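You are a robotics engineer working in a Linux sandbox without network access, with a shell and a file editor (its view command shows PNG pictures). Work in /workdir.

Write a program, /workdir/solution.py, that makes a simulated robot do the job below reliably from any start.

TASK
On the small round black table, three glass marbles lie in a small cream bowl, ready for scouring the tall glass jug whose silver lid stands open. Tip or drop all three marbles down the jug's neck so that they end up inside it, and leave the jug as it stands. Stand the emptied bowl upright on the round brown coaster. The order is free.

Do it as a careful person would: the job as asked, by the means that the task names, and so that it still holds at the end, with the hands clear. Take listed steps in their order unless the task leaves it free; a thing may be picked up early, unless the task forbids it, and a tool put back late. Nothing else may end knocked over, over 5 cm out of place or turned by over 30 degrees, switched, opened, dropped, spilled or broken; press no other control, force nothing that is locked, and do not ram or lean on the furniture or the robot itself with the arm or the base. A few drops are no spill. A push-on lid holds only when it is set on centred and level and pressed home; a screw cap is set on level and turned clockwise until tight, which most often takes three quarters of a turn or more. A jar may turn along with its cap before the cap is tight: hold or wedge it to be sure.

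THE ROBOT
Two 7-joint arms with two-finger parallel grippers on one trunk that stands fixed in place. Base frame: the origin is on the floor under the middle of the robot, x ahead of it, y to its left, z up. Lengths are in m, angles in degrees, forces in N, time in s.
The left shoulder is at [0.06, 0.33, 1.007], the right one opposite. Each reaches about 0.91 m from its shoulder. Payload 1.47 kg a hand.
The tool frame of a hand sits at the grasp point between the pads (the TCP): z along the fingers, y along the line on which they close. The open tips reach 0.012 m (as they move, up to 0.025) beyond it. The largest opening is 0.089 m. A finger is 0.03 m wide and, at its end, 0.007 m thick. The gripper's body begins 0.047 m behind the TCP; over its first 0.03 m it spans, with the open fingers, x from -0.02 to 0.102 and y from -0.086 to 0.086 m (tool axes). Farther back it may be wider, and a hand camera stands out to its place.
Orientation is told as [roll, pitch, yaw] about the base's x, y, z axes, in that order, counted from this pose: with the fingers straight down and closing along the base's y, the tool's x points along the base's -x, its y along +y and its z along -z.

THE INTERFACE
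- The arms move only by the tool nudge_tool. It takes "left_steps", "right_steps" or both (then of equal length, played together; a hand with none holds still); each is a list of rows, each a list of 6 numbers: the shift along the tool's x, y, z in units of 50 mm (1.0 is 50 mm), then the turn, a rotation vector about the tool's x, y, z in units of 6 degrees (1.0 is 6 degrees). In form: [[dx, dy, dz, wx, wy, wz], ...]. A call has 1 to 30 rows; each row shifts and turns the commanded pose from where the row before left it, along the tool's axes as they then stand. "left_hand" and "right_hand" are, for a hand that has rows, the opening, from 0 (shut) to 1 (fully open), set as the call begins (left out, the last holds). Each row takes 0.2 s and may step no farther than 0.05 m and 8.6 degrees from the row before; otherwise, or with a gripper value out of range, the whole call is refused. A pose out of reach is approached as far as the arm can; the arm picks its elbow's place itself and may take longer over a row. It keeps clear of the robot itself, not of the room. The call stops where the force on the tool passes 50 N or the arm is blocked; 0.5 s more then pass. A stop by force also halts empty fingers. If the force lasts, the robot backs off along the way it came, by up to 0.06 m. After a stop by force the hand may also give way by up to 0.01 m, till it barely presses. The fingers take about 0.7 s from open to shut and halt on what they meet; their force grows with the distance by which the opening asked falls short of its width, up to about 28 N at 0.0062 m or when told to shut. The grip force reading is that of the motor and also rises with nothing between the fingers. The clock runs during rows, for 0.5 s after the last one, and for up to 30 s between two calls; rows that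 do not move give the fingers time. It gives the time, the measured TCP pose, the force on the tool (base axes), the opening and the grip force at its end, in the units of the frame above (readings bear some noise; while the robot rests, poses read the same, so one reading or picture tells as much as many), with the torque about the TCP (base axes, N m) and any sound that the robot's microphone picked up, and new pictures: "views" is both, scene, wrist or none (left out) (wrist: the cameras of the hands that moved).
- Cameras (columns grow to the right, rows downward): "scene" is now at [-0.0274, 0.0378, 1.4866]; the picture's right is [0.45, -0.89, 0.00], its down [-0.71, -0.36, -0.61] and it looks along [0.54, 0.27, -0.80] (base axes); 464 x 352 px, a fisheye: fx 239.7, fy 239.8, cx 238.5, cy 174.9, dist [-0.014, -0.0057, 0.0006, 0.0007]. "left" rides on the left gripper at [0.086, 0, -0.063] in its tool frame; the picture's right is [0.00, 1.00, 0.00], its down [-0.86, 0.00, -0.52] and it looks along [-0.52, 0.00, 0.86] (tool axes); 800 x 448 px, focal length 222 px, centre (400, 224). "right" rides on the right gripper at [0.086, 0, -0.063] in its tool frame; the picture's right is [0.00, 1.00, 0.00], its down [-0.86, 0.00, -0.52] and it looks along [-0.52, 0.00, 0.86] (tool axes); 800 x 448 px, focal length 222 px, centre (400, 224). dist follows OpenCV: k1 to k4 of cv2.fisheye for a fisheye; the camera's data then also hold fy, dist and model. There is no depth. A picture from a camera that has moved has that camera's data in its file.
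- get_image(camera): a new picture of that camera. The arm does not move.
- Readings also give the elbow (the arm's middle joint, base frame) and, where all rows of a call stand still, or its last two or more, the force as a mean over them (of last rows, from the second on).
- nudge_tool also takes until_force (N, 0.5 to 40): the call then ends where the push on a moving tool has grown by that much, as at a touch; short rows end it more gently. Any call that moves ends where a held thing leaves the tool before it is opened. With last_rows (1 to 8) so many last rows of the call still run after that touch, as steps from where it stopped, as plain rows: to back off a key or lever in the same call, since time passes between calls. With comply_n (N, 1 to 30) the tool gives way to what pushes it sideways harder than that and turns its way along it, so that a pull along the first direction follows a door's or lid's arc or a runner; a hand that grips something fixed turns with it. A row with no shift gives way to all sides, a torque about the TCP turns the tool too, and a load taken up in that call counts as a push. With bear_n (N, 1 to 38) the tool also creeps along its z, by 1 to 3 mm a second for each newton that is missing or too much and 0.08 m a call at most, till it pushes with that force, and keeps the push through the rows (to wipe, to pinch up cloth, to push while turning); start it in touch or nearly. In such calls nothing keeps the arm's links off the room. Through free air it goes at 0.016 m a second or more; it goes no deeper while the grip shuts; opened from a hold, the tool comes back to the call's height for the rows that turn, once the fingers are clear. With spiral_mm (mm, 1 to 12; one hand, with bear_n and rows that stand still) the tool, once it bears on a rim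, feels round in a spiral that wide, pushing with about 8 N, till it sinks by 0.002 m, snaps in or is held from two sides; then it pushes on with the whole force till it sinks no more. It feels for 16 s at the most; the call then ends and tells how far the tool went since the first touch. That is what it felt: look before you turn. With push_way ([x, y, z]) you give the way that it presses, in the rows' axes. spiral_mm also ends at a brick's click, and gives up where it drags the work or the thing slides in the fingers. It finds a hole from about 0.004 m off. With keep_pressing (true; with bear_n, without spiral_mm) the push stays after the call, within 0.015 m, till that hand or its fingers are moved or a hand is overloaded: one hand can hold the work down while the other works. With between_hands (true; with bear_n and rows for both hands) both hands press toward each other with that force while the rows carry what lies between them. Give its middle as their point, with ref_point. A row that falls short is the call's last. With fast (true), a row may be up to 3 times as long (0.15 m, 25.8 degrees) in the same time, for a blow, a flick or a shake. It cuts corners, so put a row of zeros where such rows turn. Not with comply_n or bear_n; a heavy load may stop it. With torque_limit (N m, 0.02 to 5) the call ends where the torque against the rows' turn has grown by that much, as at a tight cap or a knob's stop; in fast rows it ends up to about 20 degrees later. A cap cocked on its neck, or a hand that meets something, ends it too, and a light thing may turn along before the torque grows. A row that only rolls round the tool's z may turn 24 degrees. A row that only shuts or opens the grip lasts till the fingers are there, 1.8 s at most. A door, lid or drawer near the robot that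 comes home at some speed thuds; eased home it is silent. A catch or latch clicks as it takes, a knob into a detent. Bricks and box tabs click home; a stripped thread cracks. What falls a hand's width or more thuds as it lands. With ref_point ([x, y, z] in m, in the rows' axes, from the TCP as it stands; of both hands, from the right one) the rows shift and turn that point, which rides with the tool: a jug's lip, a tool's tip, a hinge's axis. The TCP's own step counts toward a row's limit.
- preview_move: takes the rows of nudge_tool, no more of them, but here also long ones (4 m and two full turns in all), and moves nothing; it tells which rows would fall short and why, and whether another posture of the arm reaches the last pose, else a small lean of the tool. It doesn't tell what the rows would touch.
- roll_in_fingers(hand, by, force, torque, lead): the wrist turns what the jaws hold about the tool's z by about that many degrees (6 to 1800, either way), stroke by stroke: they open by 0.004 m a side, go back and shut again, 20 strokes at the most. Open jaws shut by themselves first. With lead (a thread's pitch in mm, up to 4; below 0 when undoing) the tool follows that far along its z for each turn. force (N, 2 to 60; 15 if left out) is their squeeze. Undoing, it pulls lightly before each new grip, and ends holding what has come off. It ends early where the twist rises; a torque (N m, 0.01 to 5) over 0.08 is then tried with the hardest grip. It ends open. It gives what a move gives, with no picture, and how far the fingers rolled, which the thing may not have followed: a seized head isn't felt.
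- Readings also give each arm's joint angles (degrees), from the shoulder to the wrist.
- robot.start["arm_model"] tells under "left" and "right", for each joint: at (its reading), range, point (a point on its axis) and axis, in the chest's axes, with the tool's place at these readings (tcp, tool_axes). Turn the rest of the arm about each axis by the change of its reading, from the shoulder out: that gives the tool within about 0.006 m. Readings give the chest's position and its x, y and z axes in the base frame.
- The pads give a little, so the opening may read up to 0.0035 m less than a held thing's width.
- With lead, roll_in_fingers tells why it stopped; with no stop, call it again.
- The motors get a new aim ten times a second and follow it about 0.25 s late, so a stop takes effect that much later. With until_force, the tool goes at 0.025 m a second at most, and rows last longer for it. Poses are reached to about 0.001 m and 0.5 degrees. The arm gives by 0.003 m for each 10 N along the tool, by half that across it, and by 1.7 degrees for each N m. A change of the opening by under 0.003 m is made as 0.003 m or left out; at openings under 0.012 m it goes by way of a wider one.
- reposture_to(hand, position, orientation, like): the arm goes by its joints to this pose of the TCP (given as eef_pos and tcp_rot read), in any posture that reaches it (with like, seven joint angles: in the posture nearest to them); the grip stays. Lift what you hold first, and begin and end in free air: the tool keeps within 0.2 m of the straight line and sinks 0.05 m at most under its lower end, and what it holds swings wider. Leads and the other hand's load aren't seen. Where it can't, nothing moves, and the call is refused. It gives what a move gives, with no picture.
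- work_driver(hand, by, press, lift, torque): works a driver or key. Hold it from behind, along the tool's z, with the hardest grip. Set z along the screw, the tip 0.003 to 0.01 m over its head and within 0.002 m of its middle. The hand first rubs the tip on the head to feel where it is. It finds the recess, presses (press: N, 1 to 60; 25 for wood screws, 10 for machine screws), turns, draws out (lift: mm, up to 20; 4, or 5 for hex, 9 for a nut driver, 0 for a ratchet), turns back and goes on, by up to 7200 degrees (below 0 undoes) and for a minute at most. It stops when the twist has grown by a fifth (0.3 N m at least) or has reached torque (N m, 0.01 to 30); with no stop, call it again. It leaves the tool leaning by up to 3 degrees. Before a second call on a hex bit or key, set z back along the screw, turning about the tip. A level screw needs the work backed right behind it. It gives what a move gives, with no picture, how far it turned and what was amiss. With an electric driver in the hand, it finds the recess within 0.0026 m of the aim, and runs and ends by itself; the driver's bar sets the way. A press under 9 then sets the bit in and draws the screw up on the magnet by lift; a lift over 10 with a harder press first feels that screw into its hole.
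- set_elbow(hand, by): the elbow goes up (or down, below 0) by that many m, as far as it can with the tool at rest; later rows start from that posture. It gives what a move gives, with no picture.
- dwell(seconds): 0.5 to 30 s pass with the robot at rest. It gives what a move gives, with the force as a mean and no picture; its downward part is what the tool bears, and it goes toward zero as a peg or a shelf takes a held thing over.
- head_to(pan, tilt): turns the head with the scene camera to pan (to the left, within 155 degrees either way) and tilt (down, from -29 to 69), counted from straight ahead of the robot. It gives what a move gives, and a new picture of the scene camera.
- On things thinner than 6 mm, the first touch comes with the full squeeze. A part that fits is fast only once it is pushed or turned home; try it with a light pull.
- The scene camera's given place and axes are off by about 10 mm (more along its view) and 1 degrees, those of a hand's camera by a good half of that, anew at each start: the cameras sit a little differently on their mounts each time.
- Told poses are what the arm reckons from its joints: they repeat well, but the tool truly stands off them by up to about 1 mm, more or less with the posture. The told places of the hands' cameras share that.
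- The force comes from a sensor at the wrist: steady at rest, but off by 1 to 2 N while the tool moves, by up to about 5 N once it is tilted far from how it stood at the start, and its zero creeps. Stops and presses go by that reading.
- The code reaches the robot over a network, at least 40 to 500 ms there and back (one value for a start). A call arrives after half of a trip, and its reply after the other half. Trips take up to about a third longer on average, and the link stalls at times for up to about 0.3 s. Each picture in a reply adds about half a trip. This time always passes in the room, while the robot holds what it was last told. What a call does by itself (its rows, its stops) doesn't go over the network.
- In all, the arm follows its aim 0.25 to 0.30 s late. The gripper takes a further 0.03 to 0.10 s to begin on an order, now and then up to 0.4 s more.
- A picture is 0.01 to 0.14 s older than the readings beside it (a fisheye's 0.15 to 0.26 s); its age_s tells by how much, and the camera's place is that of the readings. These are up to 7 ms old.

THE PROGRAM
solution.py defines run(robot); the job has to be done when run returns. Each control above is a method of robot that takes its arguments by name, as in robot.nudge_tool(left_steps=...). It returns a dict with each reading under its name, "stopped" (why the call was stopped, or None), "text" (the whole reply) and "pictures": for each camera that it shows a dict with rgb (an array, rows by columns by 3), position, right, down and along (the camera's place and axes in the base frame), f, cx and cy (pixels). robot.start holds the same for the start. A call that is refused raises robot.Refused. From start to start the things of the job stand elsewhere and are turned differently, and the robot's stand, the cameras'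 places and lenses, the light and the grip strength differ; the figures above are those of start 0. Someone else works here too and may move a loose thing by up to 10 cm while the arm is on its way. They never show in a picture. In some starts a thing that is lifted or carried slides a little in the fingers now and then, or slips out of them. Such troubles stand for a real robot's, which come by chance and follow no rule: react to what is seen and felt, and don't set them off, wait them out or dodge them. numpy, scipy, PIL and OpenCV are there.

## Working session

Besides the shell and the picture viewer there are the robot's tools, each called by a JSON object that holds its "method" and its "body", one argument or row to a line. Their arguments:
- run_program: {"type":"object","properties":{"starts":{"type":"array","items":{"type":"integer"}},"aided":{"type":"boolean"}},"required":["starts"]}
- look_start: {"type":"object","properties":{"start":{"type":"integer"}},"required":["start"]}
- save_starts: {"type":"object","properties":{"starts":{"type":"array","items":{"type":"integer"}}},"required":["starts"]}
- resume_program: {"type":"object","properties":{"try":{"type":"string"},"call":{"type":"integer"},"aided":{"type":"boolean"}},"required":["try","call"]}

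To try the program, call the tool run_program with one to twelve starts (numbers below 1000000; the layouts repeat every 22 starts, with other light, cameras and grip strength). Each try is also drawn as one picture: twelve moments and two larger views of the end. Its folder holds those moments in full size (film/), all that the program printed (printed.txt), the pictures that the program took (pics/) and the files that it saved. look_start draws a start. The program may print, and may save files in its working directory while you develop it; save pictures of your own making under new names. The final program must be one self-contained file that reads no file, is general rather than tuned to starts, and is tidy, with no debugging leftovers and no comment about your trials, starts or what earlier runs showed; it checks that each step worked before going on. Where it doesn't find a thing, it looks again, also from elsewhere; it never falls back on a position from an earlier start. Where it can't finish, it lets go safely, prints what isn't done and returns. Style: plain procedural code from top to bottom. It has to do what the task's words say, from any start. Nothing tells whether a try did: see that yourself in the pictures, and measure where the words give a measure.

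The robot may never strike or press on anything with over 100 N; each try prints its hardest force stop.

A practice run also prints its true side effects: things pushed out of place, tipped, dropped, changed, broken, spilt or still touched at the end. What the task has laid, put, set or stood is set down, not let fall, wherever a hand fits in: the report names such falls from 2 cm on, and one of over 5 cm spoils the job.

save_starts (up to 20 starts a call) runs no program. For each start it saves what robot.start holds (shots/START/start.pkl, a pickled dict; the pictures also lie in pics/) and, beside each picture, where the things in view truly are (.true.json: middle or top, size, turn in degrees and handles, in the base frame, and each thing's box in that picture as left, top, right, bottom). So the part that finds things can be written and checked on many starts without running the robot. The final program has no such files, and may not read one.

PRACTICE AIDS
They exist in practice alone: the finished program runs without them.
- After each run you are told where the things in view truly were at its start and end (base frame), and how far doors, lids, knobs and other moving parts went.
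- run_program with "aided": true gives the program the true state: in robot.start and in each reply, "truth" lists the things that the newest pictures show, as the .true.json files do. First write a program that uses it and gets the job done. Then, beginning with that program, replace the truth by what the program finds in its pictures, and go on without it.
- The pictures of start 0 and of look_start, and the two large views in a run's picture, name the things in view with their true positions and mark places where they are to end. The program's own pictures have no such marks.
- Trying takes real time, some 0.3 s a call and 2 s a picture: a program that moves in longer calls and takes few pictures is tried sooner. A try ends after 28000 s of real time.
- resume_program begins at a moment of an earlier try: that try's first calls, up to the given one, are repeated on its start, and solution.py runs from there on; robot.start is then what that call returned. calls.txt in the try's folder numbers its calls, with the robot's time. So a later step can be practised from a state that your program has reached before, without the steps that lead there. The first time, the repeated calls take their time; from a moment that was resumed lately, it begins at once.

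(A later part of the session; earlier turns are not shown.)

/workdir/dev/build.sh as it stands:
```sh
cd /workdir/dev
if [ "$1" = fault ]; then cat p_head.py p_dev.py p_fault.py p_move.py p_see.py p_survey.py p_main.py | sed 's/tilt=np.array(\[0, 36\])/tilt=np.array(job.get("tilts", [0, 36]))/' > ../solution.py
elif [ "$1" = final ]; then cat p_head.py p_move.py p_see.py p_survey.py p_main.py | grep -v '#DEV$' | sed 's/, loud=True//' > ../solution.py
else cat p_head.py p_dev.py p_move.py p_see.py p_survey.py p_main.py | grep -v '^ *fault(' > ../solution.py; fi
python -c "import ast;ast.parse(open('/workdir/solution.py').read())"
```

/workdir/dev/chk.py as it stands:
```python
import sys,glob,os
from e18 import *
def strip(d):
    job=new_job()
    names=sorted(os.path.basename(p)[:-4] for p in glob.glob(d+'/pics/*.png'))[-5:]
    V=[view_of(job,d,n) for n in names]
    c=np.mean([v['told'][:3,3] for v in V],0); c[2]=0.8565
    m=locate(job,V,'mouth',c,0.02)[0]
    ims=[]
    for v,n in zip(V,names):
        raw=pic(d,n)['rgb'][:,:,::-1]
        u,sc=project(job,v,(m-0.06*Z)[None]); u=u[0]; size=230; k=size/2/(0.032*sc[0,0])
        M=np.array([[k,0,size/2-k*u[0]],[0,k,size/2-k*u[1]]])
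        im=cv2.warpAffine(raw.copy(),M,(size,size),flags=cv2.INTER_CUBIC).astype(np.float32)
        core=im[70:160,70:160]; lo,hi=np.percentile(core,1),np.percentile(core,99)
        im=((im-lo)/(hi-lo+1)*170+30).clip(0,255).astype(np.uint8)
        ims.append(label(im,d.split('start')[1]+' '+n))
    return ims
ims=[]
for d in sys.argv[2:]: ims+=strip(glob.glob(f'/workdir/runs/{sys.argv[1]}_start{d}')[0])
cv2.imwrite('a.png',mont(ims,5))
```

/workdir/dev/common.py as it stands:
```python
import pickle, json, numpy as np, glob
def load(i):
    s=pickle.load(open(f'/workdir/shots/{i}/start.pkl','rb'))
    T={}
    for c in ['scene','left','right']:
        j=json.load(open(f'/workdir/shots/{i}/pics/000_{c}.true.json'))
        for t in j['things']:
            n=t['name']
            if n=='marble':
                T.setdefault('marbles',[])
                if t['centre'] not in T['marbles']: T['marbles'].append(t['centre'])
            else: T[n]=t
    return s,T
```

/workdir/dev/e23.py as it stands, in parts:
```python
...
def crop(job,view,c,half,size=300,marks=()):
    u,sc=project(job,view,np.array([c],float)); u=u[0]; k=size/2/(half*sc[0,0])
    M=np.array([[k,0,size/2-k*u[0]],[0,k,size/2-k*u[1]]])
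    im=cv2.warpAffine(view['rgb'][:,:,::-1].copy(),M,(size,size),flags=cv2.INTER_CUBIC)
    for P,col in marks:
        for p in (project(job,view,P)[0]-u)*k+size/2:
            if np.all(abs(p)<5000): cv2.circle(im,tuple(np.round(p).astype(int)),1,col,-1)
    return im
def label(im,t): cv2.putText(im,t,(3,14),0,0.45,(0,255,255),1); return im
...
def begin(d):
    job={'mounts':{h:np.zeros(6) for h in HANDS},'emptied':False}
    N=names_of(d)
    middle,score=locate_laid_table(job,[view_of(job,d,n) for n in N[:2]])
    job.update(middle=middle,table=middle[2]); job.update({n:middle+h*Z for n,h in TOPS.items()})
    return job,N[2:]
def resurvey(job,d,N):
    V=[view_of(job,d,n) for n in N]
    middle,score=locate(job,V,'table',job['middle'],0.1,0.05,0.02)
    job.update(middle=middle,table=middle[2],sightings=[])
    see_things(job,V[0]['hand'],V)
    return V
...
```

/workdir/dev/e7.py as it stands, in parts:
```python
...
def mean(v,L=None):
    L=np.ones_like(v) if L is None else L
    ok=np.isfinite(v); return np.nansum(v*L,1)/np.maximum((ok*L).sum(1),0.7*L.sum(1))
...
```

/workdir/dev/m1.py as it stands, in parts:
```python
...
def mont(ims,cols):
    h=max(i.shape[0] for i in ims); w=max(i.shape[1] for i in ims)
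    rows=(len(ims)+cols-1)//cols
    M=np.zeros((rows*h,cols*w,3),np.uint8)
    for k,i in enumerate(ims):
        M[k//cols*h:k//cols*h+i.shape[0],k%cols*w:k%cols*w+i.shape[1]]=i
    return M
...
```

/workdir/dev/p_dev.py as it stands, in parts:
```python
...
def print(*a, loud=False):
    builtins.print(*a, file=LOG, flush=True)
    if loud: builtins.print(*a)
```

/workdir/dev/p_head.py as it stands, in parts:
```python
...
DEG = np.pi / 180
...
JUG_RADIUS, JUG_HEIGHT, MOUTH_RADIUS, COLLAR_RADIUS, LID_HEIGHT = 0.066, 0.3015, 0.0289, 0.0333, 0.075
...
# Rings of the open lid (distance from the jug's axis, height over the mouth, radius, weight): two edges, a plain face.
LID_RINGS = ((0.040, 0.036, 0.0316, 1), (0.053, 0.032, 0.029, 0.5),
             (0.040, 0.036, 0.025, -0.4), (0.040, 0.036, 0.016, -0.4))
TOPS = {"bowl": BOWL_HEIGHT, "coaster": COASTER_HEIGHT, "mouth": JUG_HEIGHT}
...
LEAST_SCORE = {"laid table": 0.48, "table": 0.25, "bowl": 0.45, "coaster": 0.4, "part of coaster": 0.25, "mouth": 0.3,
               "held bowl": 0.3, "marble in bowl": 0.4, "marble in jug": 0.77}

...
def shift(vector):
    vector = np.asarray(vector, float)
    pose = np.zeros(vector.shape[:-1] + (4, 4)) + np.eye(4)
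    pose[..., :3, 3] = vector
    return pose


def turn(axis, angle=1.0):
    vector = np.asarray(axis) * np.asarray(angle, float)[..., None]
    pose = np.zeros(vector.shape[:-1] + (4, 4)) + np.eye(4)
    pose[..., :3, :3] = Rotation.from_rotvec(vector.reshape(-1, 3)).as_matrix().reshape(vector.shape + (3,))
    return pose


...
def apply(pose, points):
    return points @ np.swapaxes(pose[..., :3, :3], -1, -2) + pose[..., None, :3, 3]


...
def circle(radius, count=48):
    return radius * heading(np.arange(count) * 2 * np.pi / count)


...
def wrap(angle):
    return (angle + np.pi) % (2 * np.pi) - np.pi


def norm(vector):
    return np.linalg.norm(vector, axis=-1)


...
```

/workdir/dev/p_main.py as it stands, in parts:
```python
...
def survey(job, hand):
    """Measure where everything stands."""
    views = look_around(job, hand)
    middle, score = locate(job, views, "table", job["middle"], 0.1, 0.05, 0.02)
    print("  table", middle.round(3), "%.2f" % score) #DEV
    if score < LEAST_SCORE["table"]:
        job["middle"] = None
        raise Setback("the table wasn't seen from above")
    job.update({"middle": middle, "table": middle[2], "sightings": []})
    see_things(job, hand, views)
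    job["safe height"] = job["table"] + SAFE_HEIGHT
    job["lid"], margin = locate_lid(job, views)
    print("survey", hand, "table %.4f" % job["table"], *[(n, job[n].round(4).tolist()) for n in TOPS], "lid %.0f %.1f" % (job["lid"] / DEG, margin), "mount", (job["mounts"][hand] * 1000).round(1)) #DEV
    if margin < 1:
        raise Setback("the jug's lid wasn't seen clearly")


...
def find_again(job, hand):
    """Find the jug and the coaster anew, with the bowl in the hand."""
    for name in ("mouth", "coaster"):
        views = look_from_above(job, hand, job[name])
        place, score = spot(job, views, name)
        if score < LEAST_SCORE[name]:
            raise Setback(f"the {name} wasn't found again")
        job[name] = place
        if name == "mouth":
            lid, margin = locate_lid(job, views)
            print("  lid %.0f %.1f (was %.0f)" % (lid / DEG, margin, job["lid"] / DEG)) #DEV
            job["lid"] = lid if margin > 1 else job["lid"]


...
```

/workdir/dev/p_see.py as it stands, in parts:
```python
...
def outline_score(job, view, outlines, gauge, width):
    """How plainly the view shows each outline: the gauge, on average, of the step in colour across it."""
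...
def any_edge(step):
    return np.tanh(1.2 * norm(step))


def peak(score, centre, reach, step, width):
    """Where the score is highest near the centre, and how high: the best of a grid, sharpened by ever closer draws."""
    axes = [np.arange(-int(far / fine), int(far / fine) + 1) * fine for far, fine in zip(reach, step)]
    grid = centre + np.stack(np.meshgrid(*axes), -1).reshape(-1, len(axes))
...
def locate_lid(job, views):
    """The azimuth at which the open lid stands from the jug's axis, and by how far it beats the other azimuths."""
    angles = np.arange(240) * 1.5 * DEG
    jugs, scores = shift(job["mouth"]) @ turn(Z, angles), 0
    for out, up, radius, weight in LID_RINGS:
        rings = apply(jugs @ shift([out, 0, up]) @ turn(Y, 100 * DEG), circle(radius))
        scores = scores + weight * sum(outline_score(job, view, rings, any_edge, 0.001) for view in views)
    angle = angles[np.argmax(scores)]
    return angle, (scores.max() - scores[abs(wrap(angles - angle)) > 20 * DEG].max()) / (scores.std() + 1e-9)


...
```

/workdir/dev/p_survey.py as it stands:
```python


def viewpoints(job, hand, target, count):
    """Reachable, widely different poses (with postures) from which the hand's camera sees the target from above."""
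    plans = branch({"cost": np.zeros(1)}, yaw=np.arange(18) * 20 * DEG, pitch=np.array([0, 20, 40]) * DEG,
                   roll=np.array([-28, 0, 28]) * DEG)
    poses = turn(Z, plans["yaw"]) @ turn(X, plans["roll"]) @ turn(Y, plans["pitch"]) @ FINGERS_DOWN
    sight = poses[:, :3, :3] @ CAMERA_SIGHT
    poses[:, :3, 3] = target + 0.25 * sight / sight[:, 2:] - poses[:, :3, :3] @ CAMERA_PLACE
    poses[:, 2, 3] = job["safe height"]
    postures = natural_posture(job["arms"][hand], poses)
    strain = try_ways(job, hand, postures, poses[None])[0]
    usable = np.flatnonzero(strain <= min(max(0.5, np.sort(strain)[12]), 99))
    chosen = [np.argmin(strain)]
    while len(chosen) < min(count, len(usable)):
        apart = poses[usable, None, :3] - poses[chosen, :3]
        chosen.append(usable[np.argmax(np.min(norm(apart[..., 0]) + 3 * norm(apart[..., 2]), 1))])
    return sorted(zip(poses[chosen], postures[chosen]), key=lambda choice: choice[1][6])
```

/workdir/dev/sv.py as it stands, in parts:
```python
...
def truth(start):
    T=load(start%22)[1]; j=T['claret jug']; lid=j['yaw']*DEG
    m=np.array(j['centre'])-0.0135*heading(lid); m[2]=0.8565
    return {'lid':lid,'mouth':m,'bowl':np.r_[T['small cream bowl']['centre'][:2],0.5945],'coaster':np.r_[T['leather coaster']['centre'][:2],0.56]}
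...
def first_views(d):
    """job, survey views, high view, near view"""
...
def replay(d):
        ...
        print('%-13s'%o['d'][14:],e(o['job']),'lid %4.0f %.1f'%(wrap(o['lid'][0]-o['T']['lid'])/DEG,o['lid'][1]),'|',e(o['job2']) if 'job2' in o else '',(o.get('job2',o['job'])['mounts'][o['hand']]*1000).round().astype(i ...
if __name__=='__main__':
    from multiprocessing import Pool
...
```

```bash
cd /workdir/dev; python chk.py 023 243 246 250 251; cp a.png b.png; cat > e30.py <<'E'
from sv import *
old=S.calibrate; ims=[]
for s in sys.argv[2:]:
    d=f'/workdir/runs/{sys.argv[1]}_start{s}'; T=truth(int(s))
    job,N=begin(d)
    for a,b in((0,5),(5,11)):
        V=resurvey(job,d,N[a:b]); lid,margin=locate_lid(job,V); h=V[0]['hand']
        print(s,'mouth err',((job['mouth']-T['mouth'])*1000).round(1),'mount',(job['mounts'][h]*1000).round(1),'lid err %.1f margin %.2f'%(wrap(lid-T['lid'])/DEG,margin),''.join(x[1][0] for x in job['sightings']))
        angles=T['lid']+(np.arange(240)-5)*1.5*DEG; jugs=shift(job['mouth'])@turn(Z,angles); Q=0
        for out,up,r,w in LID_RINGS:
            rings=apply(jugs@shift([out,0,up])@turn(Y,100*DEG),circle(r))
            Q=Q+w*np.array([outline_score(job,v,rings,any_edge,0.001) for v in V])
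        print('  ',(Q.mean(0).reshape(24,10).max(1)*100).round().astype(int))
        if a==0:
            ring=apply(shift(job['mouth'])@turn(Z,T['lid'])@shift([.04,0,.036])@turn(Y,100*DEG),circle(.0316))
            ims+=[label(crop(job,v,job['mouth']+0.02*Z,0.09,230,[(ring,(0,255,0)),(job['mouth']+circle(MOUTH_RADIUS),(255,255,0))]),s+' '+n) for v,n in zip(V,N)]
cv2.imwrite('a.png',mont(ims,5))
E
python e30.py 023 245 249
```

```text
245 mouth err [-0.5  0.9  0. ] mount [-3.1  3.4  7.4  5.3  4.2  6.9] lid err 0.5 margin 0.68 bbbbbccccmmmmm
   [28 12 10 10  8  8  8  9  9 10 11 12 14 18 18 21 24 23 17 15 12 15 16 11]
245 mouth err [-0.1  0.4  0. ] mount [-4.6  2.7  7.2  4.6  6.8  6.9] lid err 0.5 margin 5.12 bbbbbbcccccmmmmmm
   [35 14 10 12 14 15 10 12 11 13  7  8 11  9  8 10 10 10  8  9 10 11 11 14]
249 mouth err [-2.6 -1.1  0.4] mount [-3.1 -0.4 -9.8  0.3  4.9 12.6] lid err 1.0 margin 1.23 bbbbbcccccmmmmm
   [25 16 14 14 19 19 18 11 13 13 11 13 10 10 15 10 22 14 13 12 13 12 12 16]
249 mouth err [-0.8 -0.3 -0. ] mount [  1.2  -1.7 -10.6  -2.1  -2.2  12.4] lid err -0.5 margin 3.59 bbbbbbccccccmmmmmm
   [37 15 14 13 12 15  9  7  8 13 13 13  9 11  9 11 16 15 14 16 19 19 17 20]
```

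View /workdir/dev/b.png

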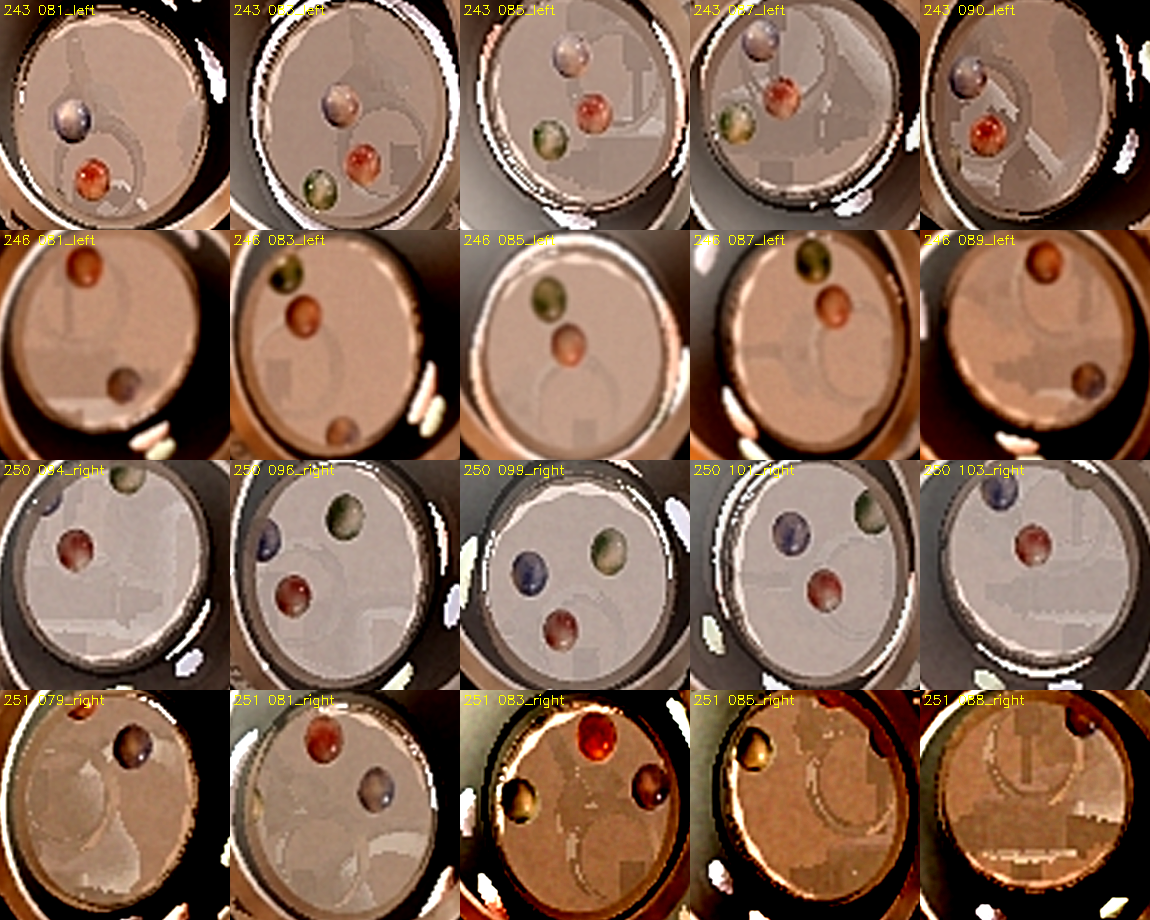

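View /workdir/dev/a.png

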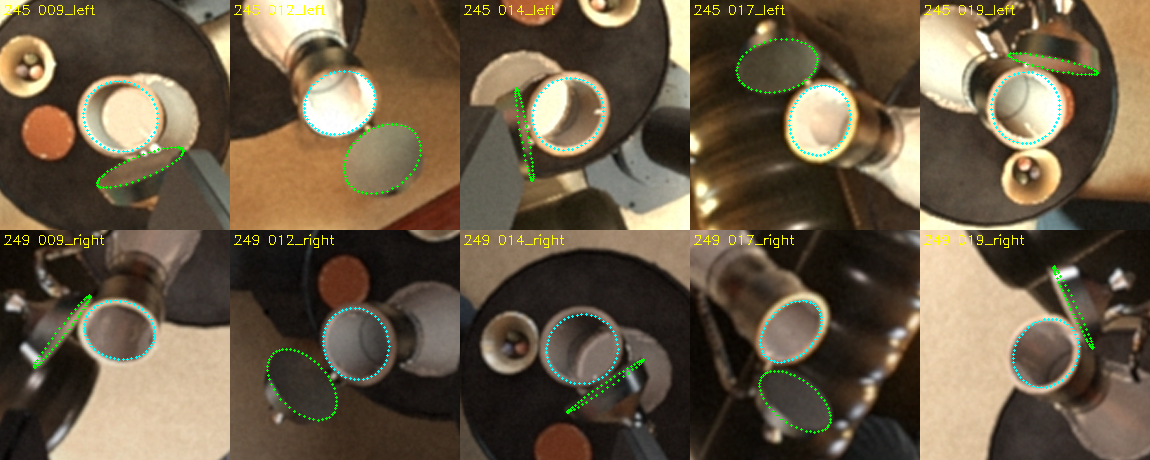

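```bash
cd /workdir/dev
cat > e31.py <<'E'
import sv
from sv import *
R=[o for o in pickle.load(open('e26.pkl','rb'))['w2L1',0] if 'fail' not in o]
G=(1.2,2.5,4,6,10); W=(0.001,0.0015)
def one(o):
    if isinstance(o,str): o=replay(o)
    job=o['job']; V=first_views(o['d'])[1]
    angles=o['T']['lid']+np.arange(240)*1.5*DEG; jugs=shift(job['mouth'])@turn(Z,angles)
    Q=np.zeros((len(G),len(W),4,5,240))
    for k,(out,up,r,w) in enumerate(LID_RINGS):
        rings=apply(jugs@shift([out,0,up])@turn(Y,100*DEG),circle(r))
        for i,g in enumerate(G):
            for j,wd in enumerate(W):
                Q[i,j,k]=[outline_score(job,v,rings,lambda s:np.tanh(g*norm(s)),wd) for v in V]
    return Q
if __name__=='__main__':
    from multiprocessing import Pool
    cv2.setNumThreads(0)
    with Pool(2) as p: Q=np.array(p.map(one,R+sorted(glob.glob('/workdir/runs/023_*'))))
    np.save('e31.npy',Q)
    far=abs(wrap(np.arange(240)*1.5*DEG))>20*DEG; near=abs(wrap(np.arange(240)*1.5*DEG))<6*DEG
    for ws in ((1,.5,-.4,-.4),(1,.5,-.6,-.6),(1,.3,-.5,-.3)):
      for i,g in enumerate(G):
        for j,wd in enumerate(W):
            s=np.einsum('k,nkva->na',ws,Q[:,i,j]); m=(s[:,near].max(1)-s[:,far].max(1))/s.std(1)
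            print(ws,g,wd,'mean %.2f sd %.2f'%(m.mean(),m.std()),np.sort(m)[:7].round(1))
E
time OMP_NUM_THREADS=1 OPENBLAS_NUM_THREADS=1 python e31.py
```

```text
(1, 0.5, -0.4, -0.4) 1.2 0.001 mean 4.29 sd 1.15 [0.8 0.8 1.1 1.8 2.3 2.4 2.5]
(1, 0.5, -0.4, -0.4) 1.2 0.0015 mean 4.18 sd 1.08 [0.8 1.1 1.1 1.9 2.4 2.5 2.8]
(1, 0.5, -0.4, -0.4) 2.5 0.001 mean 4.42 sd 0.96 [1.4 1.9 2.  2.5 2.8 3.1 3.1]
(1, 0.5, -0.4, -0.4) 2.5 0.0015 mean 4.28 sd 0.91 [1.5 1.9 2.1 2.6 2.9 3.  3.1]
(1, 0.5, -0.4, -0.4) 4 0.001 mean 4.36 sd 0.86 [1.7 2.5 2.6 2.6 3.  3.1 3.2]
(1, 0.5, -0.4, -0.4) 4 0.0015 mean 4.20 sd 0.81 [1.7 2.5 2.6 2.7 2.8 3.  3.1]
(1, 0.5, -0.4, -0.4) 6 0.001 mean 4.21 sd 0.78 [1.9 2.7 2.7 2.8 2.8 2.9 3. ]
(1, 0.5, -0.4, -0.4) 6 0.0015 mean 4.04 sd 0.75 [1.9 2.6 2.7 2.7 2.8 2.8 2.9]
(1, 0.5, -0.4, -0.4) 10 0.001 mean 3.92 sd 0.74 [2.1 2.3 2.4 2.5 2.6 2.6 2.7]
(1, 0.5, -0.4, -0.4) 10 0.0015 mean 3.73 sd 0.73 [2.  2.1 2.3 2.4 2.4 2.5 2.5]
(1, 0.5, -0.6, -0.6) 1.2 0.001 mean 3.95 sd 1.28 [0.2 0.3 0.9 1.  1.6 1.6 1.8]
(1, 0.5, -0.6, -0.6) 1.2 0.0015 mean 3.84 sd 1.19 [0.3 0.4 0.9 0.9 1.7 1.9 2. ]
(1, 0.5, -0.6, -0.6) 2.5 0.001 mean 4.18 sd 1.05 [1.1 1.3 1.4 1.8 2.  2.3 2.6]
(1, 0.5, -0.6, -0.6) 2.5 0.0015 mean 4.06 sd 0.97 [1.2 1.4 1.6 1.7 2.1 2.3 2.6]
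(1, 0.5, -0.6, -0.6) 4 0.001 mean 4.17 sd 0.89 [1.6 1.8 2.2 2.3 2.3 2.6 2.7]
(1, 0.5, -0.6, -0.6) 4 0.0015 mean 4.04 sd 0.83 [1.7 1.9 2.2 2.3 2.5 2.6 2.8]
(1, 0.5, -0.6, -0.6) 6 0.001 mean 4.05 sd 0.77 [1.9 2.3 2.3 2.6 2.6 2.7 2.9]
(1, 0.5, -0.6, -0.6) 6 0.0015 mean 3.91 sd 0.73 [2.  2.3 2.5 2.6 2.7 2.7 2.8]
(1, 0.5, -0.6, -0.6) 10 0.001 mean 3.79 sd 0.71 [2.  2.1 2.3 2.3 2.6 2.7 2.8]
(1, 0.5, -0.6, -0.6) 10 0.0015 mean 3.62 sd 0.70 [1.8 2.2 2.3 2.3 2.3 2.4 2.4]
(1, 0.3, -0.5, -0.3) 1.2 0.001 mean 4.50 sd 1.19 [0.6 0.7 1.3 2.1 2.4 2.6 2.7]
(1, 0.3, -0.5, -0.3) 1.2 0.0015 mean 4.38 sd 1.11 [0.7 0.9 1.3 2.1 2.5 2.8 2.9]
(1, 0.3, -0.5, -0.3) 2.5 0.001 mean 4.68 sd 0.95 [1.7 1.9 2.1 2.6 3.1 3.2 3.3]
(1, 0.3, -0.5, -0.3) 2.5 0.0015 mean 4.53 sd 0.90 [1.7 1.8 2.3 2.7 3.2 3.3 3.3]
(1, 0.3, -0.5, -0.3) 4 0.001 mean 4.63 sd 0.83 [2.  2.6 2.8 2.9 3.2 3.4 3.4]
(1, 0.3, -0.5, -0.3) 4 0.0015 mean 4.46 sd 0.78 [2.  2.6 2.9 2.9 3.1 3.3 3.3]
(1, 0.3, -0.5, -0.3) 6 0.001 mean 4.48 sd 0.74 [2.2 3.  3.1 3.1 3.1 3.2 3.2]
(1, 0.3, -0.5, -0.3) 6 0.0015 mean 4.31 sd 0.72 [2.3 2.7 2.9 3.  3.1 3.1 3.1]
(1, 0.3, -0.5, -0.3) 10 0.001 mean 4.19 sd 0.70 [2.5 2.5 2.7 2.8 2.9 3.  3. ]
(1, 0.3, -0.5, -0.3) 10 0.0015 mean 4.00 sd 0.71 [2.1 2.5 2.5 2.7 2.7 2.7 2.8]
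real	0m48.165s
user	1m2.144s
sys	0m1.834s
```

```bash
cd /workdir/dev; python - <<'E'
def sub(f,a,b):
    s=open(f).read(); assert s.count(a)==1,(f,a); open(f,'w').write(s.replace(a,b))
import glob
def anyf(a,b):
    F=[f for f in ('p_head.py','p_move.py','p_see.py','p_survey.py','p_main.py') if a in open(f).read()]; assert len(F)==1,a; sub(F[0],a,b)
anyf('(0.053, 0.032, 0.029, 0.5)','(0.053, 0.032, 0.029, 0.3)')
anyf('(0.040, 0.036, 0.025, -0.4), (0.040, 0.036, 0.016, -0.4)','(0.040, 0.036, 0.025, -0.5), (0.040, 0.036, 0.016, -0.3)')
anyf('"held bowl": 0.3,','"lid": 1.5, "held bowl": 0.3,')
anyf('''    return np.tanh(1.2 * norm(step))
''','''    return np.tanh(1.2 * norm(step))


def faint_edge(step):
    return np.tanh(6 * norm(step))
''')
anyf('view, rings, any_edge, 0.001)','view, rings, faint_edge, 0.001)')
anyf('if margin < 1:','if margin < LEAST_SCORE["lid"]:')
anyf('if margin > 1 else','if margin > LEAST_SCORE["lid"] else')
E
sh build.sh final; cp ../solution.py old/final5.py; diff old/final4.py old/final5.py
```

```text
29,30c29,30
< LID_RINGS = ((0.040, 0.036, 0.0316, 1), (0.053, 0.032, 0.029, 0.5),
<              (0.040, 0.036, 0.025, -0.4), (0.040, 0.036, 0.016, -0.4))
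---
> LID_RINGS = ((0.040, 0.036, 0.0316, 1), (0.053, 0.032, 0.029, 0.3),
>              (0.040, 0.036, 0.025, -0.5), (0.040, 0.036, 0.016, -0.3))
35c35
<                "held bowl": 0.3, "marble in bowl": 0.4, "marble in jug": 0.77}
---
>                "lid": 1.5, "held bowl": 0.3, "marble in bowl": 0.4, "marble in jug": 0.77}
476a477,480
> def faint_edge(step):
>     return np.tanh(6 * norm(step))
> 
> 
567c571
<         scores = scores + weight * sum(outline_score(job, view, rings, any_edge, 0.001) for view in views)
---
>         scores = scores + weight * sum(outline_score(job, view, rings, faint_edge, 0.001) for view in views)
747c751
<     if margin < 1:
---
>     if margin < LEAST_SCORE["lid"]:
841c845
<             job["lid"] = lid if margin > 1 else job["lid"]
---
>             job["lid"] = lid if margin > LEAST_SCORE["lid"] else job["lid"]
```

{"method": "run_program", "body": {
  "starts": [253,254,255,256,257,258,259,260,261,262,263]
}}

```text
start 253: the program ran to its end; ended at 125 s after 72 calls; force stops 0; side effects: none; picture: runs/024_start253/film.png
truly, at the start (base frame, m): marble middle [0.495, 0.079, 0.57], turned 137.0 degrees; claret jug middle [0.478, -0.099, 0.705], turned -40.0 degrees; marble middle [0.502, 0.053, 0.57], turned 137.0 degrees; marble middle [0.521, 0.073, 0.57], turned 137.0 degrees; small cream bowl middle [0.506, 0.068, 0.576], turned 137.0 degrees; leather coaster middle [0.333, -0.001, 0.558], turned -50.0 degrees; claret jug lid middle [0.506, -0.123, 0.891], turned to 100.0 degrees (shut 0.0, open 100.0)
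truly, at the end (base frame, m): marble middle [0.501, -0.058, 0.573], turned 38.0 degrees; claret jug middle [0.478, -0.099, 0.705], turned -40.0 degrees; marble middle [0.464, -0.133, 0.573], turned 61.0 degrees; marble middle [0.426, -0.113, 0.573], turned -164.0 degrees; small cream bowl middle [0.333, -0.001, 0.582], turned 67.0 degrees; leather coaster middle [0.333, -0.001, 0.558], turned -50.0 degrees; claret jug lid middle [0.506, -0.123, 0.891], turned to 100.0 degrees (shut 0.0, open 100.0)
truly, parts that move: claret jug lid turns from 0 (shut) to 100 (open) degrees: 100 at the start, 100 to 100 on the way, 100 at the end
Done: the marbles are in the jug and the bowl stands on the coaster.

start 254: the program ran to its end; ended at 118 s after 72 calls; force stops 0; side effects: none; picture: runs/024_start254/film.png
truly, at the start (base frame, m): marble middle [0.474, -0.098, 0.57], turned -50.0 degrees; claret jug middle [0.439, 0.107, 0.705], turned -61.0 degrees; marble middle [0.47, -0.072, 0.57], turned -50.0 degrees; marble middle [0.448, -0.09, 0.57], turned -50.0 degrees; small cream bowl middle [0.464, -0.087, 0.576], turned -50.0 degrees; leather coaster middle [0.585, -0.027, 0.558], turned -76.0 degrees; claret jug lid middle [0.458, 0.074, 0.891], turned to 100.0 degrees (shut 0.0, open 100.0)
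truly, at the end (base frame, m): marble middle [0.399, 0.094, 0.573], turned -163.0 degrees; claret jug middle [0.44, 0.107, 0.705], turned -61.0 degrees; marble middle [0.458, 0.098, 0.573], turned 103.0 degrees; marble middle [0.409, 0.151, 0.573], turned -115.0 degrees; small cream bowl middle [0.586, -0.027, 0.582], turned -13.0 degrees; leather coaster middle [0.585, -0.027, 0.558], turned -76.0 degrees; claret jug lid middle [0.458, 0.075, 0.891], turned to 100.0 degrees (shut 0.0, open 100.0)
truly, parts that move: claret jug lid turns from 0 (shut) to 100 (open) degrees: 100 at the start, 100 to 100 on the way, 100 at the end
Done: the marbles are in the jug and the bowl stands on the coaster.

start 255: the program ran to its end; ended at 128 s after 72 calls; force stops 0; side effects: none; picture: runs/024_start255/film.png
truly, at the start (base frame, m): marble middle [0.473, -0.057, 0.57], turned -49.0 degrees; claret jug middle [0.518, 0.144, 0.705], turned -1.0 degrees; marble middle [0.468, -0.031, 0.57], turned -49.0 degrees; marble middle [0.447, -0.049, 0.57], turned -49.0 degrees; small cream bowl middle [0.463, -0.046, 0.576], turned -49.0 degrees; leather coaster middle [0.638, 0.007, 0.558], turned -144.0 degrees; claret jug lid middle [0.555, 0.143, 0.891], turned to 100.0 degrees (shut 0.0, open 100.0)
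truly, at the end (base frame, m): marble middle [0.469, 0.175, 0.573], turned 62.0 degrees; claret jug middle [0.518, 0.144, 0.705], turned -1.0 degrees; marble middle [0.525, 0.13, 0.573], turned -114.0 degrees; marble middle [0.523, 0.177, 0.573], turned 67.0 degrees; small cream bowl middle [0.642, 0.003, 0.582], turned -47.0 degrees; leather coaster middle [0.638, 0.007, 0.558], turned -144.0 degrees; claret jug lid middle [0.555, 0.143, 0.891], turned to 100.0 degrees (shut 0.0, open 100.0)
truly, parts that move: claret jug lid turns from 0 (shut) to 100 (open) degrees: 100 at the start, 100 to 100 on the way, 100 at the end
Done: the marbles are in the jug and the bowl stands on the coaster.

start 256: the program ran to its end; ended at 118 s after 72 calls; force stops 0; side effects: none; picture: runs/024_start256/film.png
truly, at the start (base frame, m): marble middle [0.504, 0.066, 0.57], turned 132.0 degrees; claret jug middle [0.463, -0.129, 0.705], turned -141.0 degrees; marble middle [0.509, 0.04, 0.57], turned 132.0 degrees; marble middle [0.53, 0.058, 0.57], turned 132.0 degrees; small cream bowl middle [0.514, 0.055, 0.576], turned 132.0 degrees; leather coaster middle [0.388, 0.025, 0.558], turned 118.0 degrees; claret jug lid middle [0.434, -0.152, 0.891], turned to 100.0 degrees (shut 0.0, open 100.0)
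truly, at the end (base frame, m): marble middle [0.466, -0.14, 0.573], turned 134.0 degrees; claret jug middle [0.463, -0.129, 0.705], turned -141.0 degrees; marble middle [0.515, -0.102, 0.573], turned 0.0 degrees; marble middle [0.43, -0.114, 0.573], turned -145.0 degrees; small cream bowl middle [0.388, 0.028, 0.582], turned 147.0 degrees; leather coaster middle [0.388, 0.025, 0.558], turned 118.0 degrees; claret jug lid middle [0.434, -0.152, 0.891], turned to 100.0 degrees (shut 0.0, open 100.0)
truly, parts that move: claret jug lid turns from 0 (shut) to 100 (open) degrees: 100 at the start, 100 to 100 on the way, 100 at the end
Done: the marbles are in the jug and the bowl stands on the coaster.

start 257: the program ran to its end; ended at 133 s after 72 calls; force stops 0; side effects: none; picture: runs/024_start257/film.png
truly, at the start (base frame, m): marble middle [0.49, -0.221, 0.57], turned -48.0 degrees; claret jug middle [0.467, -0.009, 0.705], turned -55.0 degrees; marble middle [0.485, -0.194, 0.57], turned -48.0 degrees; marble middle [0.464, -0.213, 0.57], turned -48.0 degrees; small cream bowl middle [0.48, -0.21, 0.576], turned -48.0 degrees; leather coaster middle [0.619, -0.105, 0.558], turned 160.0 degrees; claret jug lid middle [0.488, -0.04, 0.891], turned to 100.0 degrees (shut 0.0, open 100.0)
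truly, at the end (base frame, m): marble middle [0.437, 0.044, 0.573], turned 156.0 degrees; claret jug middle [0.467, -0.009, 0.705], turned -55.0 degrees; marble middle [0.43, -0.013, 0.573], turned 147.0 degrees; marble middle [0.45, -0.036, 0.573], turned -145.0 degrees; small cream bowl middle [0.619, -0.106, 0.582], turned -62.0 degrees; leather coaster middle [0.619, -0.105, 0.558], turned 160.0 degrees; claret jug lid middle [0.488, -0.04, 0.891], turned to 100.0 degrees (shut 0.0, open 100.0)
truly, parts that move: claret jug lid turns from 0 (shut) to 100 (open) degrees: 100 at the start, 100 to 100 on the way, 100 at the end
Done: the marbles are in the jug and the bowl stands on the coaster.

start 258: the program ran to its end; ended at 141 s after 72 calls; force stops 0; side effects: none; picture: runs/024_start258/film.png
truly, at the start (base frame, m): marble middle [0.403, -0.07, 0.57], turned -45.0 degrees; claret jug middle [0.385, 0.134, 0.705], turned 134.0 degrees; marble middle [0.397, -0.044, 0.57], turned -45.0 degrees; marble middle [0.377, -0.063, 0.57], turned -45.0 degrees; small cream bowl middle [0.393, -0.059, 0.576], turned -45.0 degrees; leather coaster middle [0.544, -0.034, 0.558], turned 59.0 degrees; claret jug lid middle [0.359, 0.161, 0.891], turned to 100.0 degrees (shut 0.0, open 100.0)
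truly, at the end (base frame, m): marble middle [0.413, 0.143, 0.573], turned 165.0 degrees; claret jug middle [0.385, 0.134, 0.705], turned 134.0 degrees; marble middle [0.428, 0.117, 0.573], turned 98.0 degrees; marble middle [0.415, 0.168, 0.573], turned -127.0 degrees; small cream bowl middle [0.546, -0.034, 0.582], turned -80.0 degrees; leather coaster middle [0.544, -0.034, 0.558], turned 59.0 degrees; claret jug lid middle [0.359, 0.161, 0.891], turned to 100.0 degrees (shut 0.0, open 100.0)
truly, parts that move: claret jug lid turns from 0 (shut) to 100 (open) degrees: 100 at the start, 100 to 100 on the way, 100 at the end
Done: the marbles are in the jug and the bowl stands on the coaster.

start 259: the program ran to its end; ended at 119 s after 72 calls; force stops 0; side effects: none; picture: runs/024_start259/film.png
truly, at the start (base frame, m): marble middle [0.465, -0.165, 0.57], turned -45.0 degrees; claret jug middle [0.494, 0.038, 0.705], turned -21.0 degrees; marble middle [0.459, -0.138, 0.57], turned -45.0 degrees; marble middle [0.439, -0.158, 0.57], turned -45.0 degrees; small cream bowl middle [0.455, -0.154, 0.576], turned -45.0 degrees; leather coaster middle [0.623, -0.075, 0.558], turned 40.0 degrees; claret jug lid middle [0.529, 0.025, 0.891], turned to 100.0 degrees (shut 0.0, open 100.0)
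truly, at the end (base frame, m): marble middle [0.477, 0.016, 0.573], turned -101.0 degrees; claret jug middle [0.494, 0.038, 0.705], turned -21.0 degrees; marble middle [0.483, 0.084, 0.573], turned -165.0 degrees; marble middle [0.505, 0.077, 0.573], turned 126.0 degrees; small cream bowl middle [0.623, -0.074, 0.582], turned -61.0 degrees; leather coaster middle [0.623, -0.075, 0.558], turned 40.0 degrees; claret jug lid middle [0.529, 0.025, 0.891], turned to 100.0 degrees (shut 0.0, open 100.0)
truly, parts that move: claret jug lid turns from 0 (shut) to 100 (open) degrees: 100 at the start, 100 to 100 on the way, 100 at the end
Done: the marbles are in the jug and the bowl stands on the coaster.

start 260: the program ran to its end; ended at 131 s after 72 calls; force stops 0; side effects: none; picture: runs/024_start260/film.png
truly, at the start (base frame, m): marble middle [0.4, -0.037, 0.57], turned -43.0 degrees; claret jug middle [0.441, 0.18, 0.705], turned -38.0 degrees; marble middle [0.393, -0.011, 0.57], turned -43.0 degrees; marble middle [0.374, -0.032, 0.57], turned -43.0 degrees; small cream bowl middle [0.389, -0.027, 0.576], turned -43.0 degrees; leather coaster middle [0.552, 0.066, 0.558], turned -37.0 degrees; claret jug lid middle [0.47, 0.157, 0.891], turned to 100.0 degrees (shut 0.0, open 100.0)
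truly, at the end (base frame, m): marble middle [0.401, 0.187, 0.573], turned -97.0 degrees; claret jug middle [0.441, 0.18, 0.705], turned -38.0 degrees; marble middle [0.405, 0.221, 0.573], turned -60.0 degrees; marble middle [0.433, 0.18, 0.573], turned 50.0 degrees; small cream bowl middle [0.553, 0.065, 0.582], turned -56.0 degrees; leather coaster middle [0.552, 0.066, 0.558], turned -37.0 degrees; claret jug lid middle [0.47, 0.157, 0.891], turned to 100.0 degrees (shut 0.0, open 100.0)
truly, parts that move: claret jug lid turns from 0 (shut) to 100 (open) degrees: 100 at the start, 100 to 100 on the way, 100 at the end
Done: the marbles are in the jug and the bowl stands on the coaster.

start 261: the program ran to its end; ended at 134 s after 72 calls; force stops 0; side effects: none; picture: runs/024_start261/film.png
truly, at the start (base frame, m): marble middle [0.457, -0.048, 0.57], turned -48.0 degrees; claret jug middle [0.421, 0.159, 0.705], turned 17.0 degrees; marble middle [0.452, -0.021, 0.57], turned -48.0 degrees; marble middle [0.432, -0.04, 0.57], turned -48.0 degrees; small cream bowl middle [0.447, -0.037, 0.576], turned -48.0 degrees; leather coaster middle [0.565, 0.0, 0.558], turned 52.0 degrees; claret jug lid middle [0.457, 0.17, 0.891], turned to 100.0 degrees (shut 0.0, open 100.0)
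truly, at the end (base frame, m): marble middle [0.39, 0.198, 0.573], turned 94.0 degrees; claret jug middle [0.421, 0.159, 0.705], turned 17.0 degrees; marble middle [0.417, 0.156, 0.573], turned 111.0 degrees; marble middle [0.393, 0.109, 0.573], turned 123.0 degrees; small cream bowl middle [0.566, -0.002, 0.582], turned -52.0 degrees; leather coaster middle [0.565, 0.0, 0.558], turned 52.0 degrees; claret jug lid middle [0.457, 0.17, 0.891], turned to 100.0 degrees (shut 0.0, open 100.0)
truly, parts that move: claret jug lid turns from 0 (shut) to 100 (open) degrees: 100 at the start, 100 to 100 on the way, 100 at the end
Done: the marbles are in the jug and the bowl stands on the coaster.

start 262: the program ran to its end; ended at 118 s after 72 calls; force stops 0; side effects: none; picture: runs/024_start262/film.png
truly, at the start (base frame, m): marble middle [0.462, -0.021, 0.57], turned -51.0 degrees; claret jug middle [0.41, 0.189, 0.705], turned 36.0 degrees; marble middle [0.459, 0.005, 0.57], turned -51.0 degrees; marble middle [0.437, -0.012, 0.57], turned -51.0 degrees; small cream bowl middle [0.453, -0.01, 0.576], turned -51.0 degrees; leather coaster middle [0.59, 0.131, 0.558], turned -65.0 degrees; claret jug lid middle [0.44, 0.211, 0.891], turned to 100.0 degrees (shut 0.0, open 100.0)
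truly, at the end (base frame, m): marble middle [0.447, 0.197, 0.573], turned 100.0 degrees; claret jug middle [0.41, 0.189, 0.705], turned 36.0 degrees; marble middle [0.373, 0.167, 0.573], turned -158.0 degrees; small cream bowl middle [0.59, 0.129, 0.582], turned -36.0 degrees; leather coaster middle [0.59, 0.131, 0.558], turned -65.0 degrees; claret jug lid middle [0.44, 0.211, 0.891], turned to 100.0 degrees (shut 0.0, open 100.0)
truly, parts that move: claret jug lid turns from 0 (shut) to 100 (open) degrees: 100 at the start, 100 to 100 on the way, 100 at the end
Done: the marbles are in the jug and the bowl stands on the coaster.

start 263: the program ran to its end; ended at 135 s after 72 calls; force stops 0; side effects: none; picture: runs/024_start263/film.png
truly, at the start (base frame, m): marble middle [0.482, -0.065, 0.57], turned -85.0 degrees; claret jug middle [0.626, 0.102, 0.705], turned 5.0 degrees; marble middle [0.494, -0.041, 0.57], turned -85.0 degrees; marble middle [0.466, -0.043, 0.57], turned -85.0 degrees; small cream bowl middle [0.481, -0.05, 0.576], turned -85.0 degrees; leather coaster middle [0.631, -0.052, 0.558], turned 67.0 degrees; claret jug lid middle [0.663, 0.105, 0.891], turned to 100.0 degrees (shut 0.0, open 100.0)
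truly, at the end (base frame, m): marble middle [0.593, 0.101, 0.573], turned 120.0 degrees; claret jug middle [0.626, 0.102, 0.705], turned 5.0 degrees; marble middle [0.587, 0.081, 0.573], turned 73.0 degrees; small cream bowl middle [0.631, -0.055, 0.582], turned -103.0 degrees; leather coaster middle [0.631, -0.052, 0.558], turned 67.0 degrees; claret jug lid middle [0.663, 0.105, 0.891], turned to 100.0 degrees (shut 0.0, open 100.0)
truly, parts that move: claret jug lid turns from 0 (shut) to 100 (open) degrees: 100 at the start, 100 to 100 on the way, 100 at the end
Done: the marbles are in the jug and the bowl stands on the coaster.
```

```bash
cd /workdir/dev; python chk.py 024 262 263; grep -n "" ../runs/020_start145/log.txt | sed -n 8,60p | cut -c1-190; sed -n 40,49p ../runs/024_start255/calls.txt;  sed -n 40,49p ../runs/024_start259/calls.txt
```

```text
8:   t19.2 l at [0.538 0.167 1.05 ] err [-0.3  0.6 -0.2] 0.4deg F [0.0, 0.2, 0.0] w 0.0887 q [0, 1, -1, 113, 50, 74, -68] 
9:   t23.0 l at [0.452 0.189 1.05 ] err [-0.6 -0.1 -0.4] 0.2deg F [0.1, 0.1, 0.0] w 0.0887 q [18, -32, -1, 143, 8, 42, 73] 
10:   t25.2 l at [ 0.464 -0.039  1.05 ] err [-0.  -0.   0.3] 0.1deg F [0.0, 0.1, -0.2] w 0.0887 q [66, 22, -6, 84, -42, 93, 74] 
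11:  table [0.495 0.055 0.558] 0.61
12:   bowl [0.97, 0.95, 0.93, 0.67, 0.98]
13:   coaster [0.78, 0.76, 0.81, 0.26, 0.8]
14:   misses ['bowl', 'bowl', 'bowl', 'bowl', 'bowl', 'coaster', 'coaster', 'coaster', 'coaster'] [0.3 0.1 0.1 2.1 0.3 0.3 0.5 0.3 0.3]
15:   mouth [0.43, 0.55, 0.51, 0.54, 0.61]
16:   misses ['bowl', 'bowl', 'bowl', 'bowl', 'bowl', 'coaster', 'coaster', 'coaster', 'coaster', 'mouth', 'mouth', 'mouth', 'mouth', 'mouth'] [0.8 0.1 0.4 1.6 0.2 0.3 0.3 0.1 0.1 5.3 0.2 0.
17:   bowl [0.98, 0.95, 0.93, 0.72, 0.99]
18:   coaster [0.79, 0.77, 0.81, 0.27, 0.81]
19:   mouth [0.62, 0.67, 0.58, 0.68, 0.8]
20:   misses ['bowl', 'bowl', 'bowl', 'bowl', 'bowl', 'coaster', 'coaster', 'coaster', 'coaster', 'mouth', 'mouth', 'mouth', 'mouth', 'mouth'] [0.4 0.2 0.7 1.9 0.8 0.2 0.4 0.2 0.1 0.9 0.2 0.
21:   bowl [0.98, 0.95, 0.93, 0.72, 0.99]
22:   coaster [0.79, 0.77, 0.81, 0.27, 0.81]
23:   mouth [0.62, 0.67, 0.58, 0.68, 0.8]
24:   misses ['bowl', 'bowl', 'bowl', 'bowl', 'bowl', 'coaster', 'coaster', 'coaster', 'coaster', 'mouth', 'mouth', 'mouth', 'mouth', 'mouth'] [0.5 0.2 0.8 1.9 0.8 0.2 0.5 0.2 0.1 0.8 0.2 0.
25:survey left table 0.5557 ('bowl', [0.4616, -0.0458, 0.5952]) ('coaster', [0.6359, 0.0069, 0.5607]) ('mouth', [0.5046, 0.1433, 0.8572]) lid 0 4.8 mount [ -3.1   3.6 -15.1   5.1  -4.8  -4.8
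26:costs left {'left': np.float64(0.542766330490402), 'right': np.float64(0.8254272829347613)}
27:   t30.5 l at [ 0.431 -0.11   1.055] err [0.2 0.7 0. ] 0.1deg F [0.3, 0.1, 0.0] w 0.0887 q [63, 11, 0, 97, -41, 69, 50] 
28:  spot bowl 1 0.98 [ 0.4612 -0.0464  0.5953] [-0.4 -0.6  0. ]
29:  spot mouth 1 0.72 [0.5029 0.1445 0.8572] [-1.7  1.2 -0. ]
30:   t33.9 l at [ 0.431 -0.112  0.652] err [ 0.1 -1.8 -0.1] 0.1deg F [0.4, 0.1, 0.5] w 0.0287 q [67, 52, -10, 101, -61, 34, 90] 
31:  near bowl 0.98 [ 0.4  0.7 -1.2]
32:   misses ['bowl', 'bowl', 'bowl', 'bowl', 'bowl', 'coaster', 'coaster', 'coaster', 'coaster', 'mouth', 'mouth', 'mouth', 'mouth', 'mouth', 'bowl'] [0.3 0.2 0.7 1.9 0.6 0.3 0.5 0.2 0.2 0.
33:refit left table 0.5554 ('bowl', [0.4616, -0.0459, 0.5949]) ('coaster', [0.6362, 0.0068, 0.5604]) ('mouth', [0.5046, 0.1435, 0.8569]) mount [ -3.2   3.5 -15.9   4.9  -4.7  -4.8]
34:   t37.0 l at [ 0.439 -0.09   0.606] err [0.5 0.4 0.2] 0.1deg F [0.1, 0.2, 0.1] w 0.0287 q [68, 58, -14, 100, -64, 29, 94] 
35:   t38.6 l at [ 0.439 -0.09   0.606] err [-0.2  0.  -0.1] 0.0deg F [0.1, 0.0, 0.2] w 0.0139 q [68, 58, -14, 100, -64, 29, 94] 
36:   t40.3 l at [ 0.44  -0.087  0.596] err [-0.2  0.1 -0.8] 0.1deg F [0.1, 0.1, 0.2] w 0.0139 q [68, 60, -14, 100, -65, 28, 96] 
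37:   t42.3 l at [ 0.44  -0.087  0.597] err [0.4 0.2 0.8] 0.2deg F [1.3, 0.5, 2.3] w 0.0080 q [68, 60, -14, 100, -65, 28, 95] 
38:   t43.3 l at [ 0.44  -0.087  0.626] err [-0.4 -0.7 -0.6] 0.3deg F [0.1, 0.1, -1.6] w 0.0080 q [68, 55, -14, 103, -64, 29, 93] 
39:  hold 0.84 [-1.1  0.4  0.1] [ 0.1 -0. ] marble 0.58 bowl [ 0.4606 -0.0462  0.6235]
40:   t46.6 l at [ 0.44  -0.087  1.   ] err [-1.1 -0.  -0.7] 0.3deg F [0.5, 0.2, -1.6] w 0.0080 q [65, 10, -5, 107, -43, 61, 54] 
41:pour {'cost': 33.0, 'toward': 40.0, 'lip': 151.0, 'tilt': 0.0, 'long_way': 0.0, 'swing': -1.0, 'setting': 255.0, 'last swing': 6.0} 0.5838315364696398
42:   t49.9 l at [0.434 0.061 1.002] err [ 0.1 -0.9  0.6] 0.1deg F [0.2, 0.2, -1.7] w 0.0080 q [58, -14, -9, 134, -48, 52, 49] 
43:  hold 0.80 [-1.4  0.3  1.4] [-0.7  0.2] marble 0.49 bowl [0.4558 0.1021 0.9979]
44:  spot mouth 1 0.37 [0.5052 0.1425 0.8569] [ 0.6 -1.  -0. ]
45:   t53.2 l at [0.459 0.082 0.971] err [-0.2 -0.4 -0.1] 0.1deg F [0.5, 0.2, -1.7] w 0.0080 q [67, -9, -41, 128, 15, 50, -4] 
46:  hold 0.66 [-2.2  0.1  2.4] [-0.8  0.7] marble 0.65 bowl [0.4682 0.112  0.9349]
47:  spot mouth 1 0.70 [0.5036 0.1439 0.8569] [-1.6  1.4 -0. ]
48:   t60.4 l at [0.502 0.121 0.961] err [0.2 1.7 0.6] 0.4deg F [0.2, 0.3, -1.3] w 0.0080 q [45, 25, -48, 103, 58, 98, -34] 
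49:   TEXT heard: thud, thud, thud, thud
50:   t62.3 l at [0.502 0.121 0.96 ] err [0.3 1.9 0.2] 0.4deg F [0.1, 0.0, -1.3] w 0.0080 q [45, 25, -48, 103, 58, 98, -34] 
51:   t65.7 l at [0.432 0.061 0.936] err [0.1 0.  0.4] 0.3deg F [0.2, 0.1, -1.4] w 0.0080 q [55, -9, -8, 140, -56, 42, 59] 
52:  hold 0.79 [-1.8  0.4  2.7] [-1.3  0.4] marble 0.21 bowl [0.455  0.1023 0.93  ]
53:   t67.2 l at [0.432 0.061 1.004] err [-0.2 -0.3 -0.4] 0.1deg F [0.4, 0.4, -1.4] w 0.0080 q [60, -16, -11, 135, -49, 51, 49] 
54:setting 255.0 6.402635588413578 0.005587353591159073
55:   t70.2 l at [ 0.618 -0.037  1.004] err [-0.   0.1  0.3] 0.3deg F [0.0, -0.4, -1.5] w 0.0080 q [52, 25, -12, 89, -37, 52, 39] 
56:  hold 0.75 [-4.9 -0.3  1.4] [1.6 0.2] marble 0.22 bowl [0.6344 0.0081 0.9987]
57:  spot mouth 1 0.32 [0.5775 0.2632 0.8569] [ 73.9 119.3  -0. ]
58:  spot coaster 1 0.79 [0.6372 0.0075 0.5604] [ 1.   0.6 -0. ]
59:   t73.0 l at [ 0.622 -0.036  0.764] err [0.2 1.5 0.1] 0.3deg F [0.1, 0.2, -1.8] w 0.0080 q [53, 48, -16, 91, -41, 33, 55] 
60:  hold 0.80 [-2.   0.4  3.9] [-1.7  0.4] marble 0.23 bowl [0.6397 0.0082 0.7584]
40 81.5 s get_image
41 83.5 s nudge_tool
42 83.8 s get_image
43 85.2 s nudge_tool
44 88.7 s nudge_tool
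45 90.6 s nudge_tool
46 91.8 s nudge_tool
47 94.8 s nudge_tool
48 95.8 s reposture_to
49 97.9 s nudge_tool
40 81.3 s get_image
41 83.0 s nudge_tool
42 83.1 s get_image
43 84.2 s nudge_tool
44 87.8 s nudge_tool
45 89.5 s nudge_tool
46 90.6 s nudge_tool
47 93.7 s nudge_tool
48 94.5 s reposture_to
49 96.4 s nudge_tool
```

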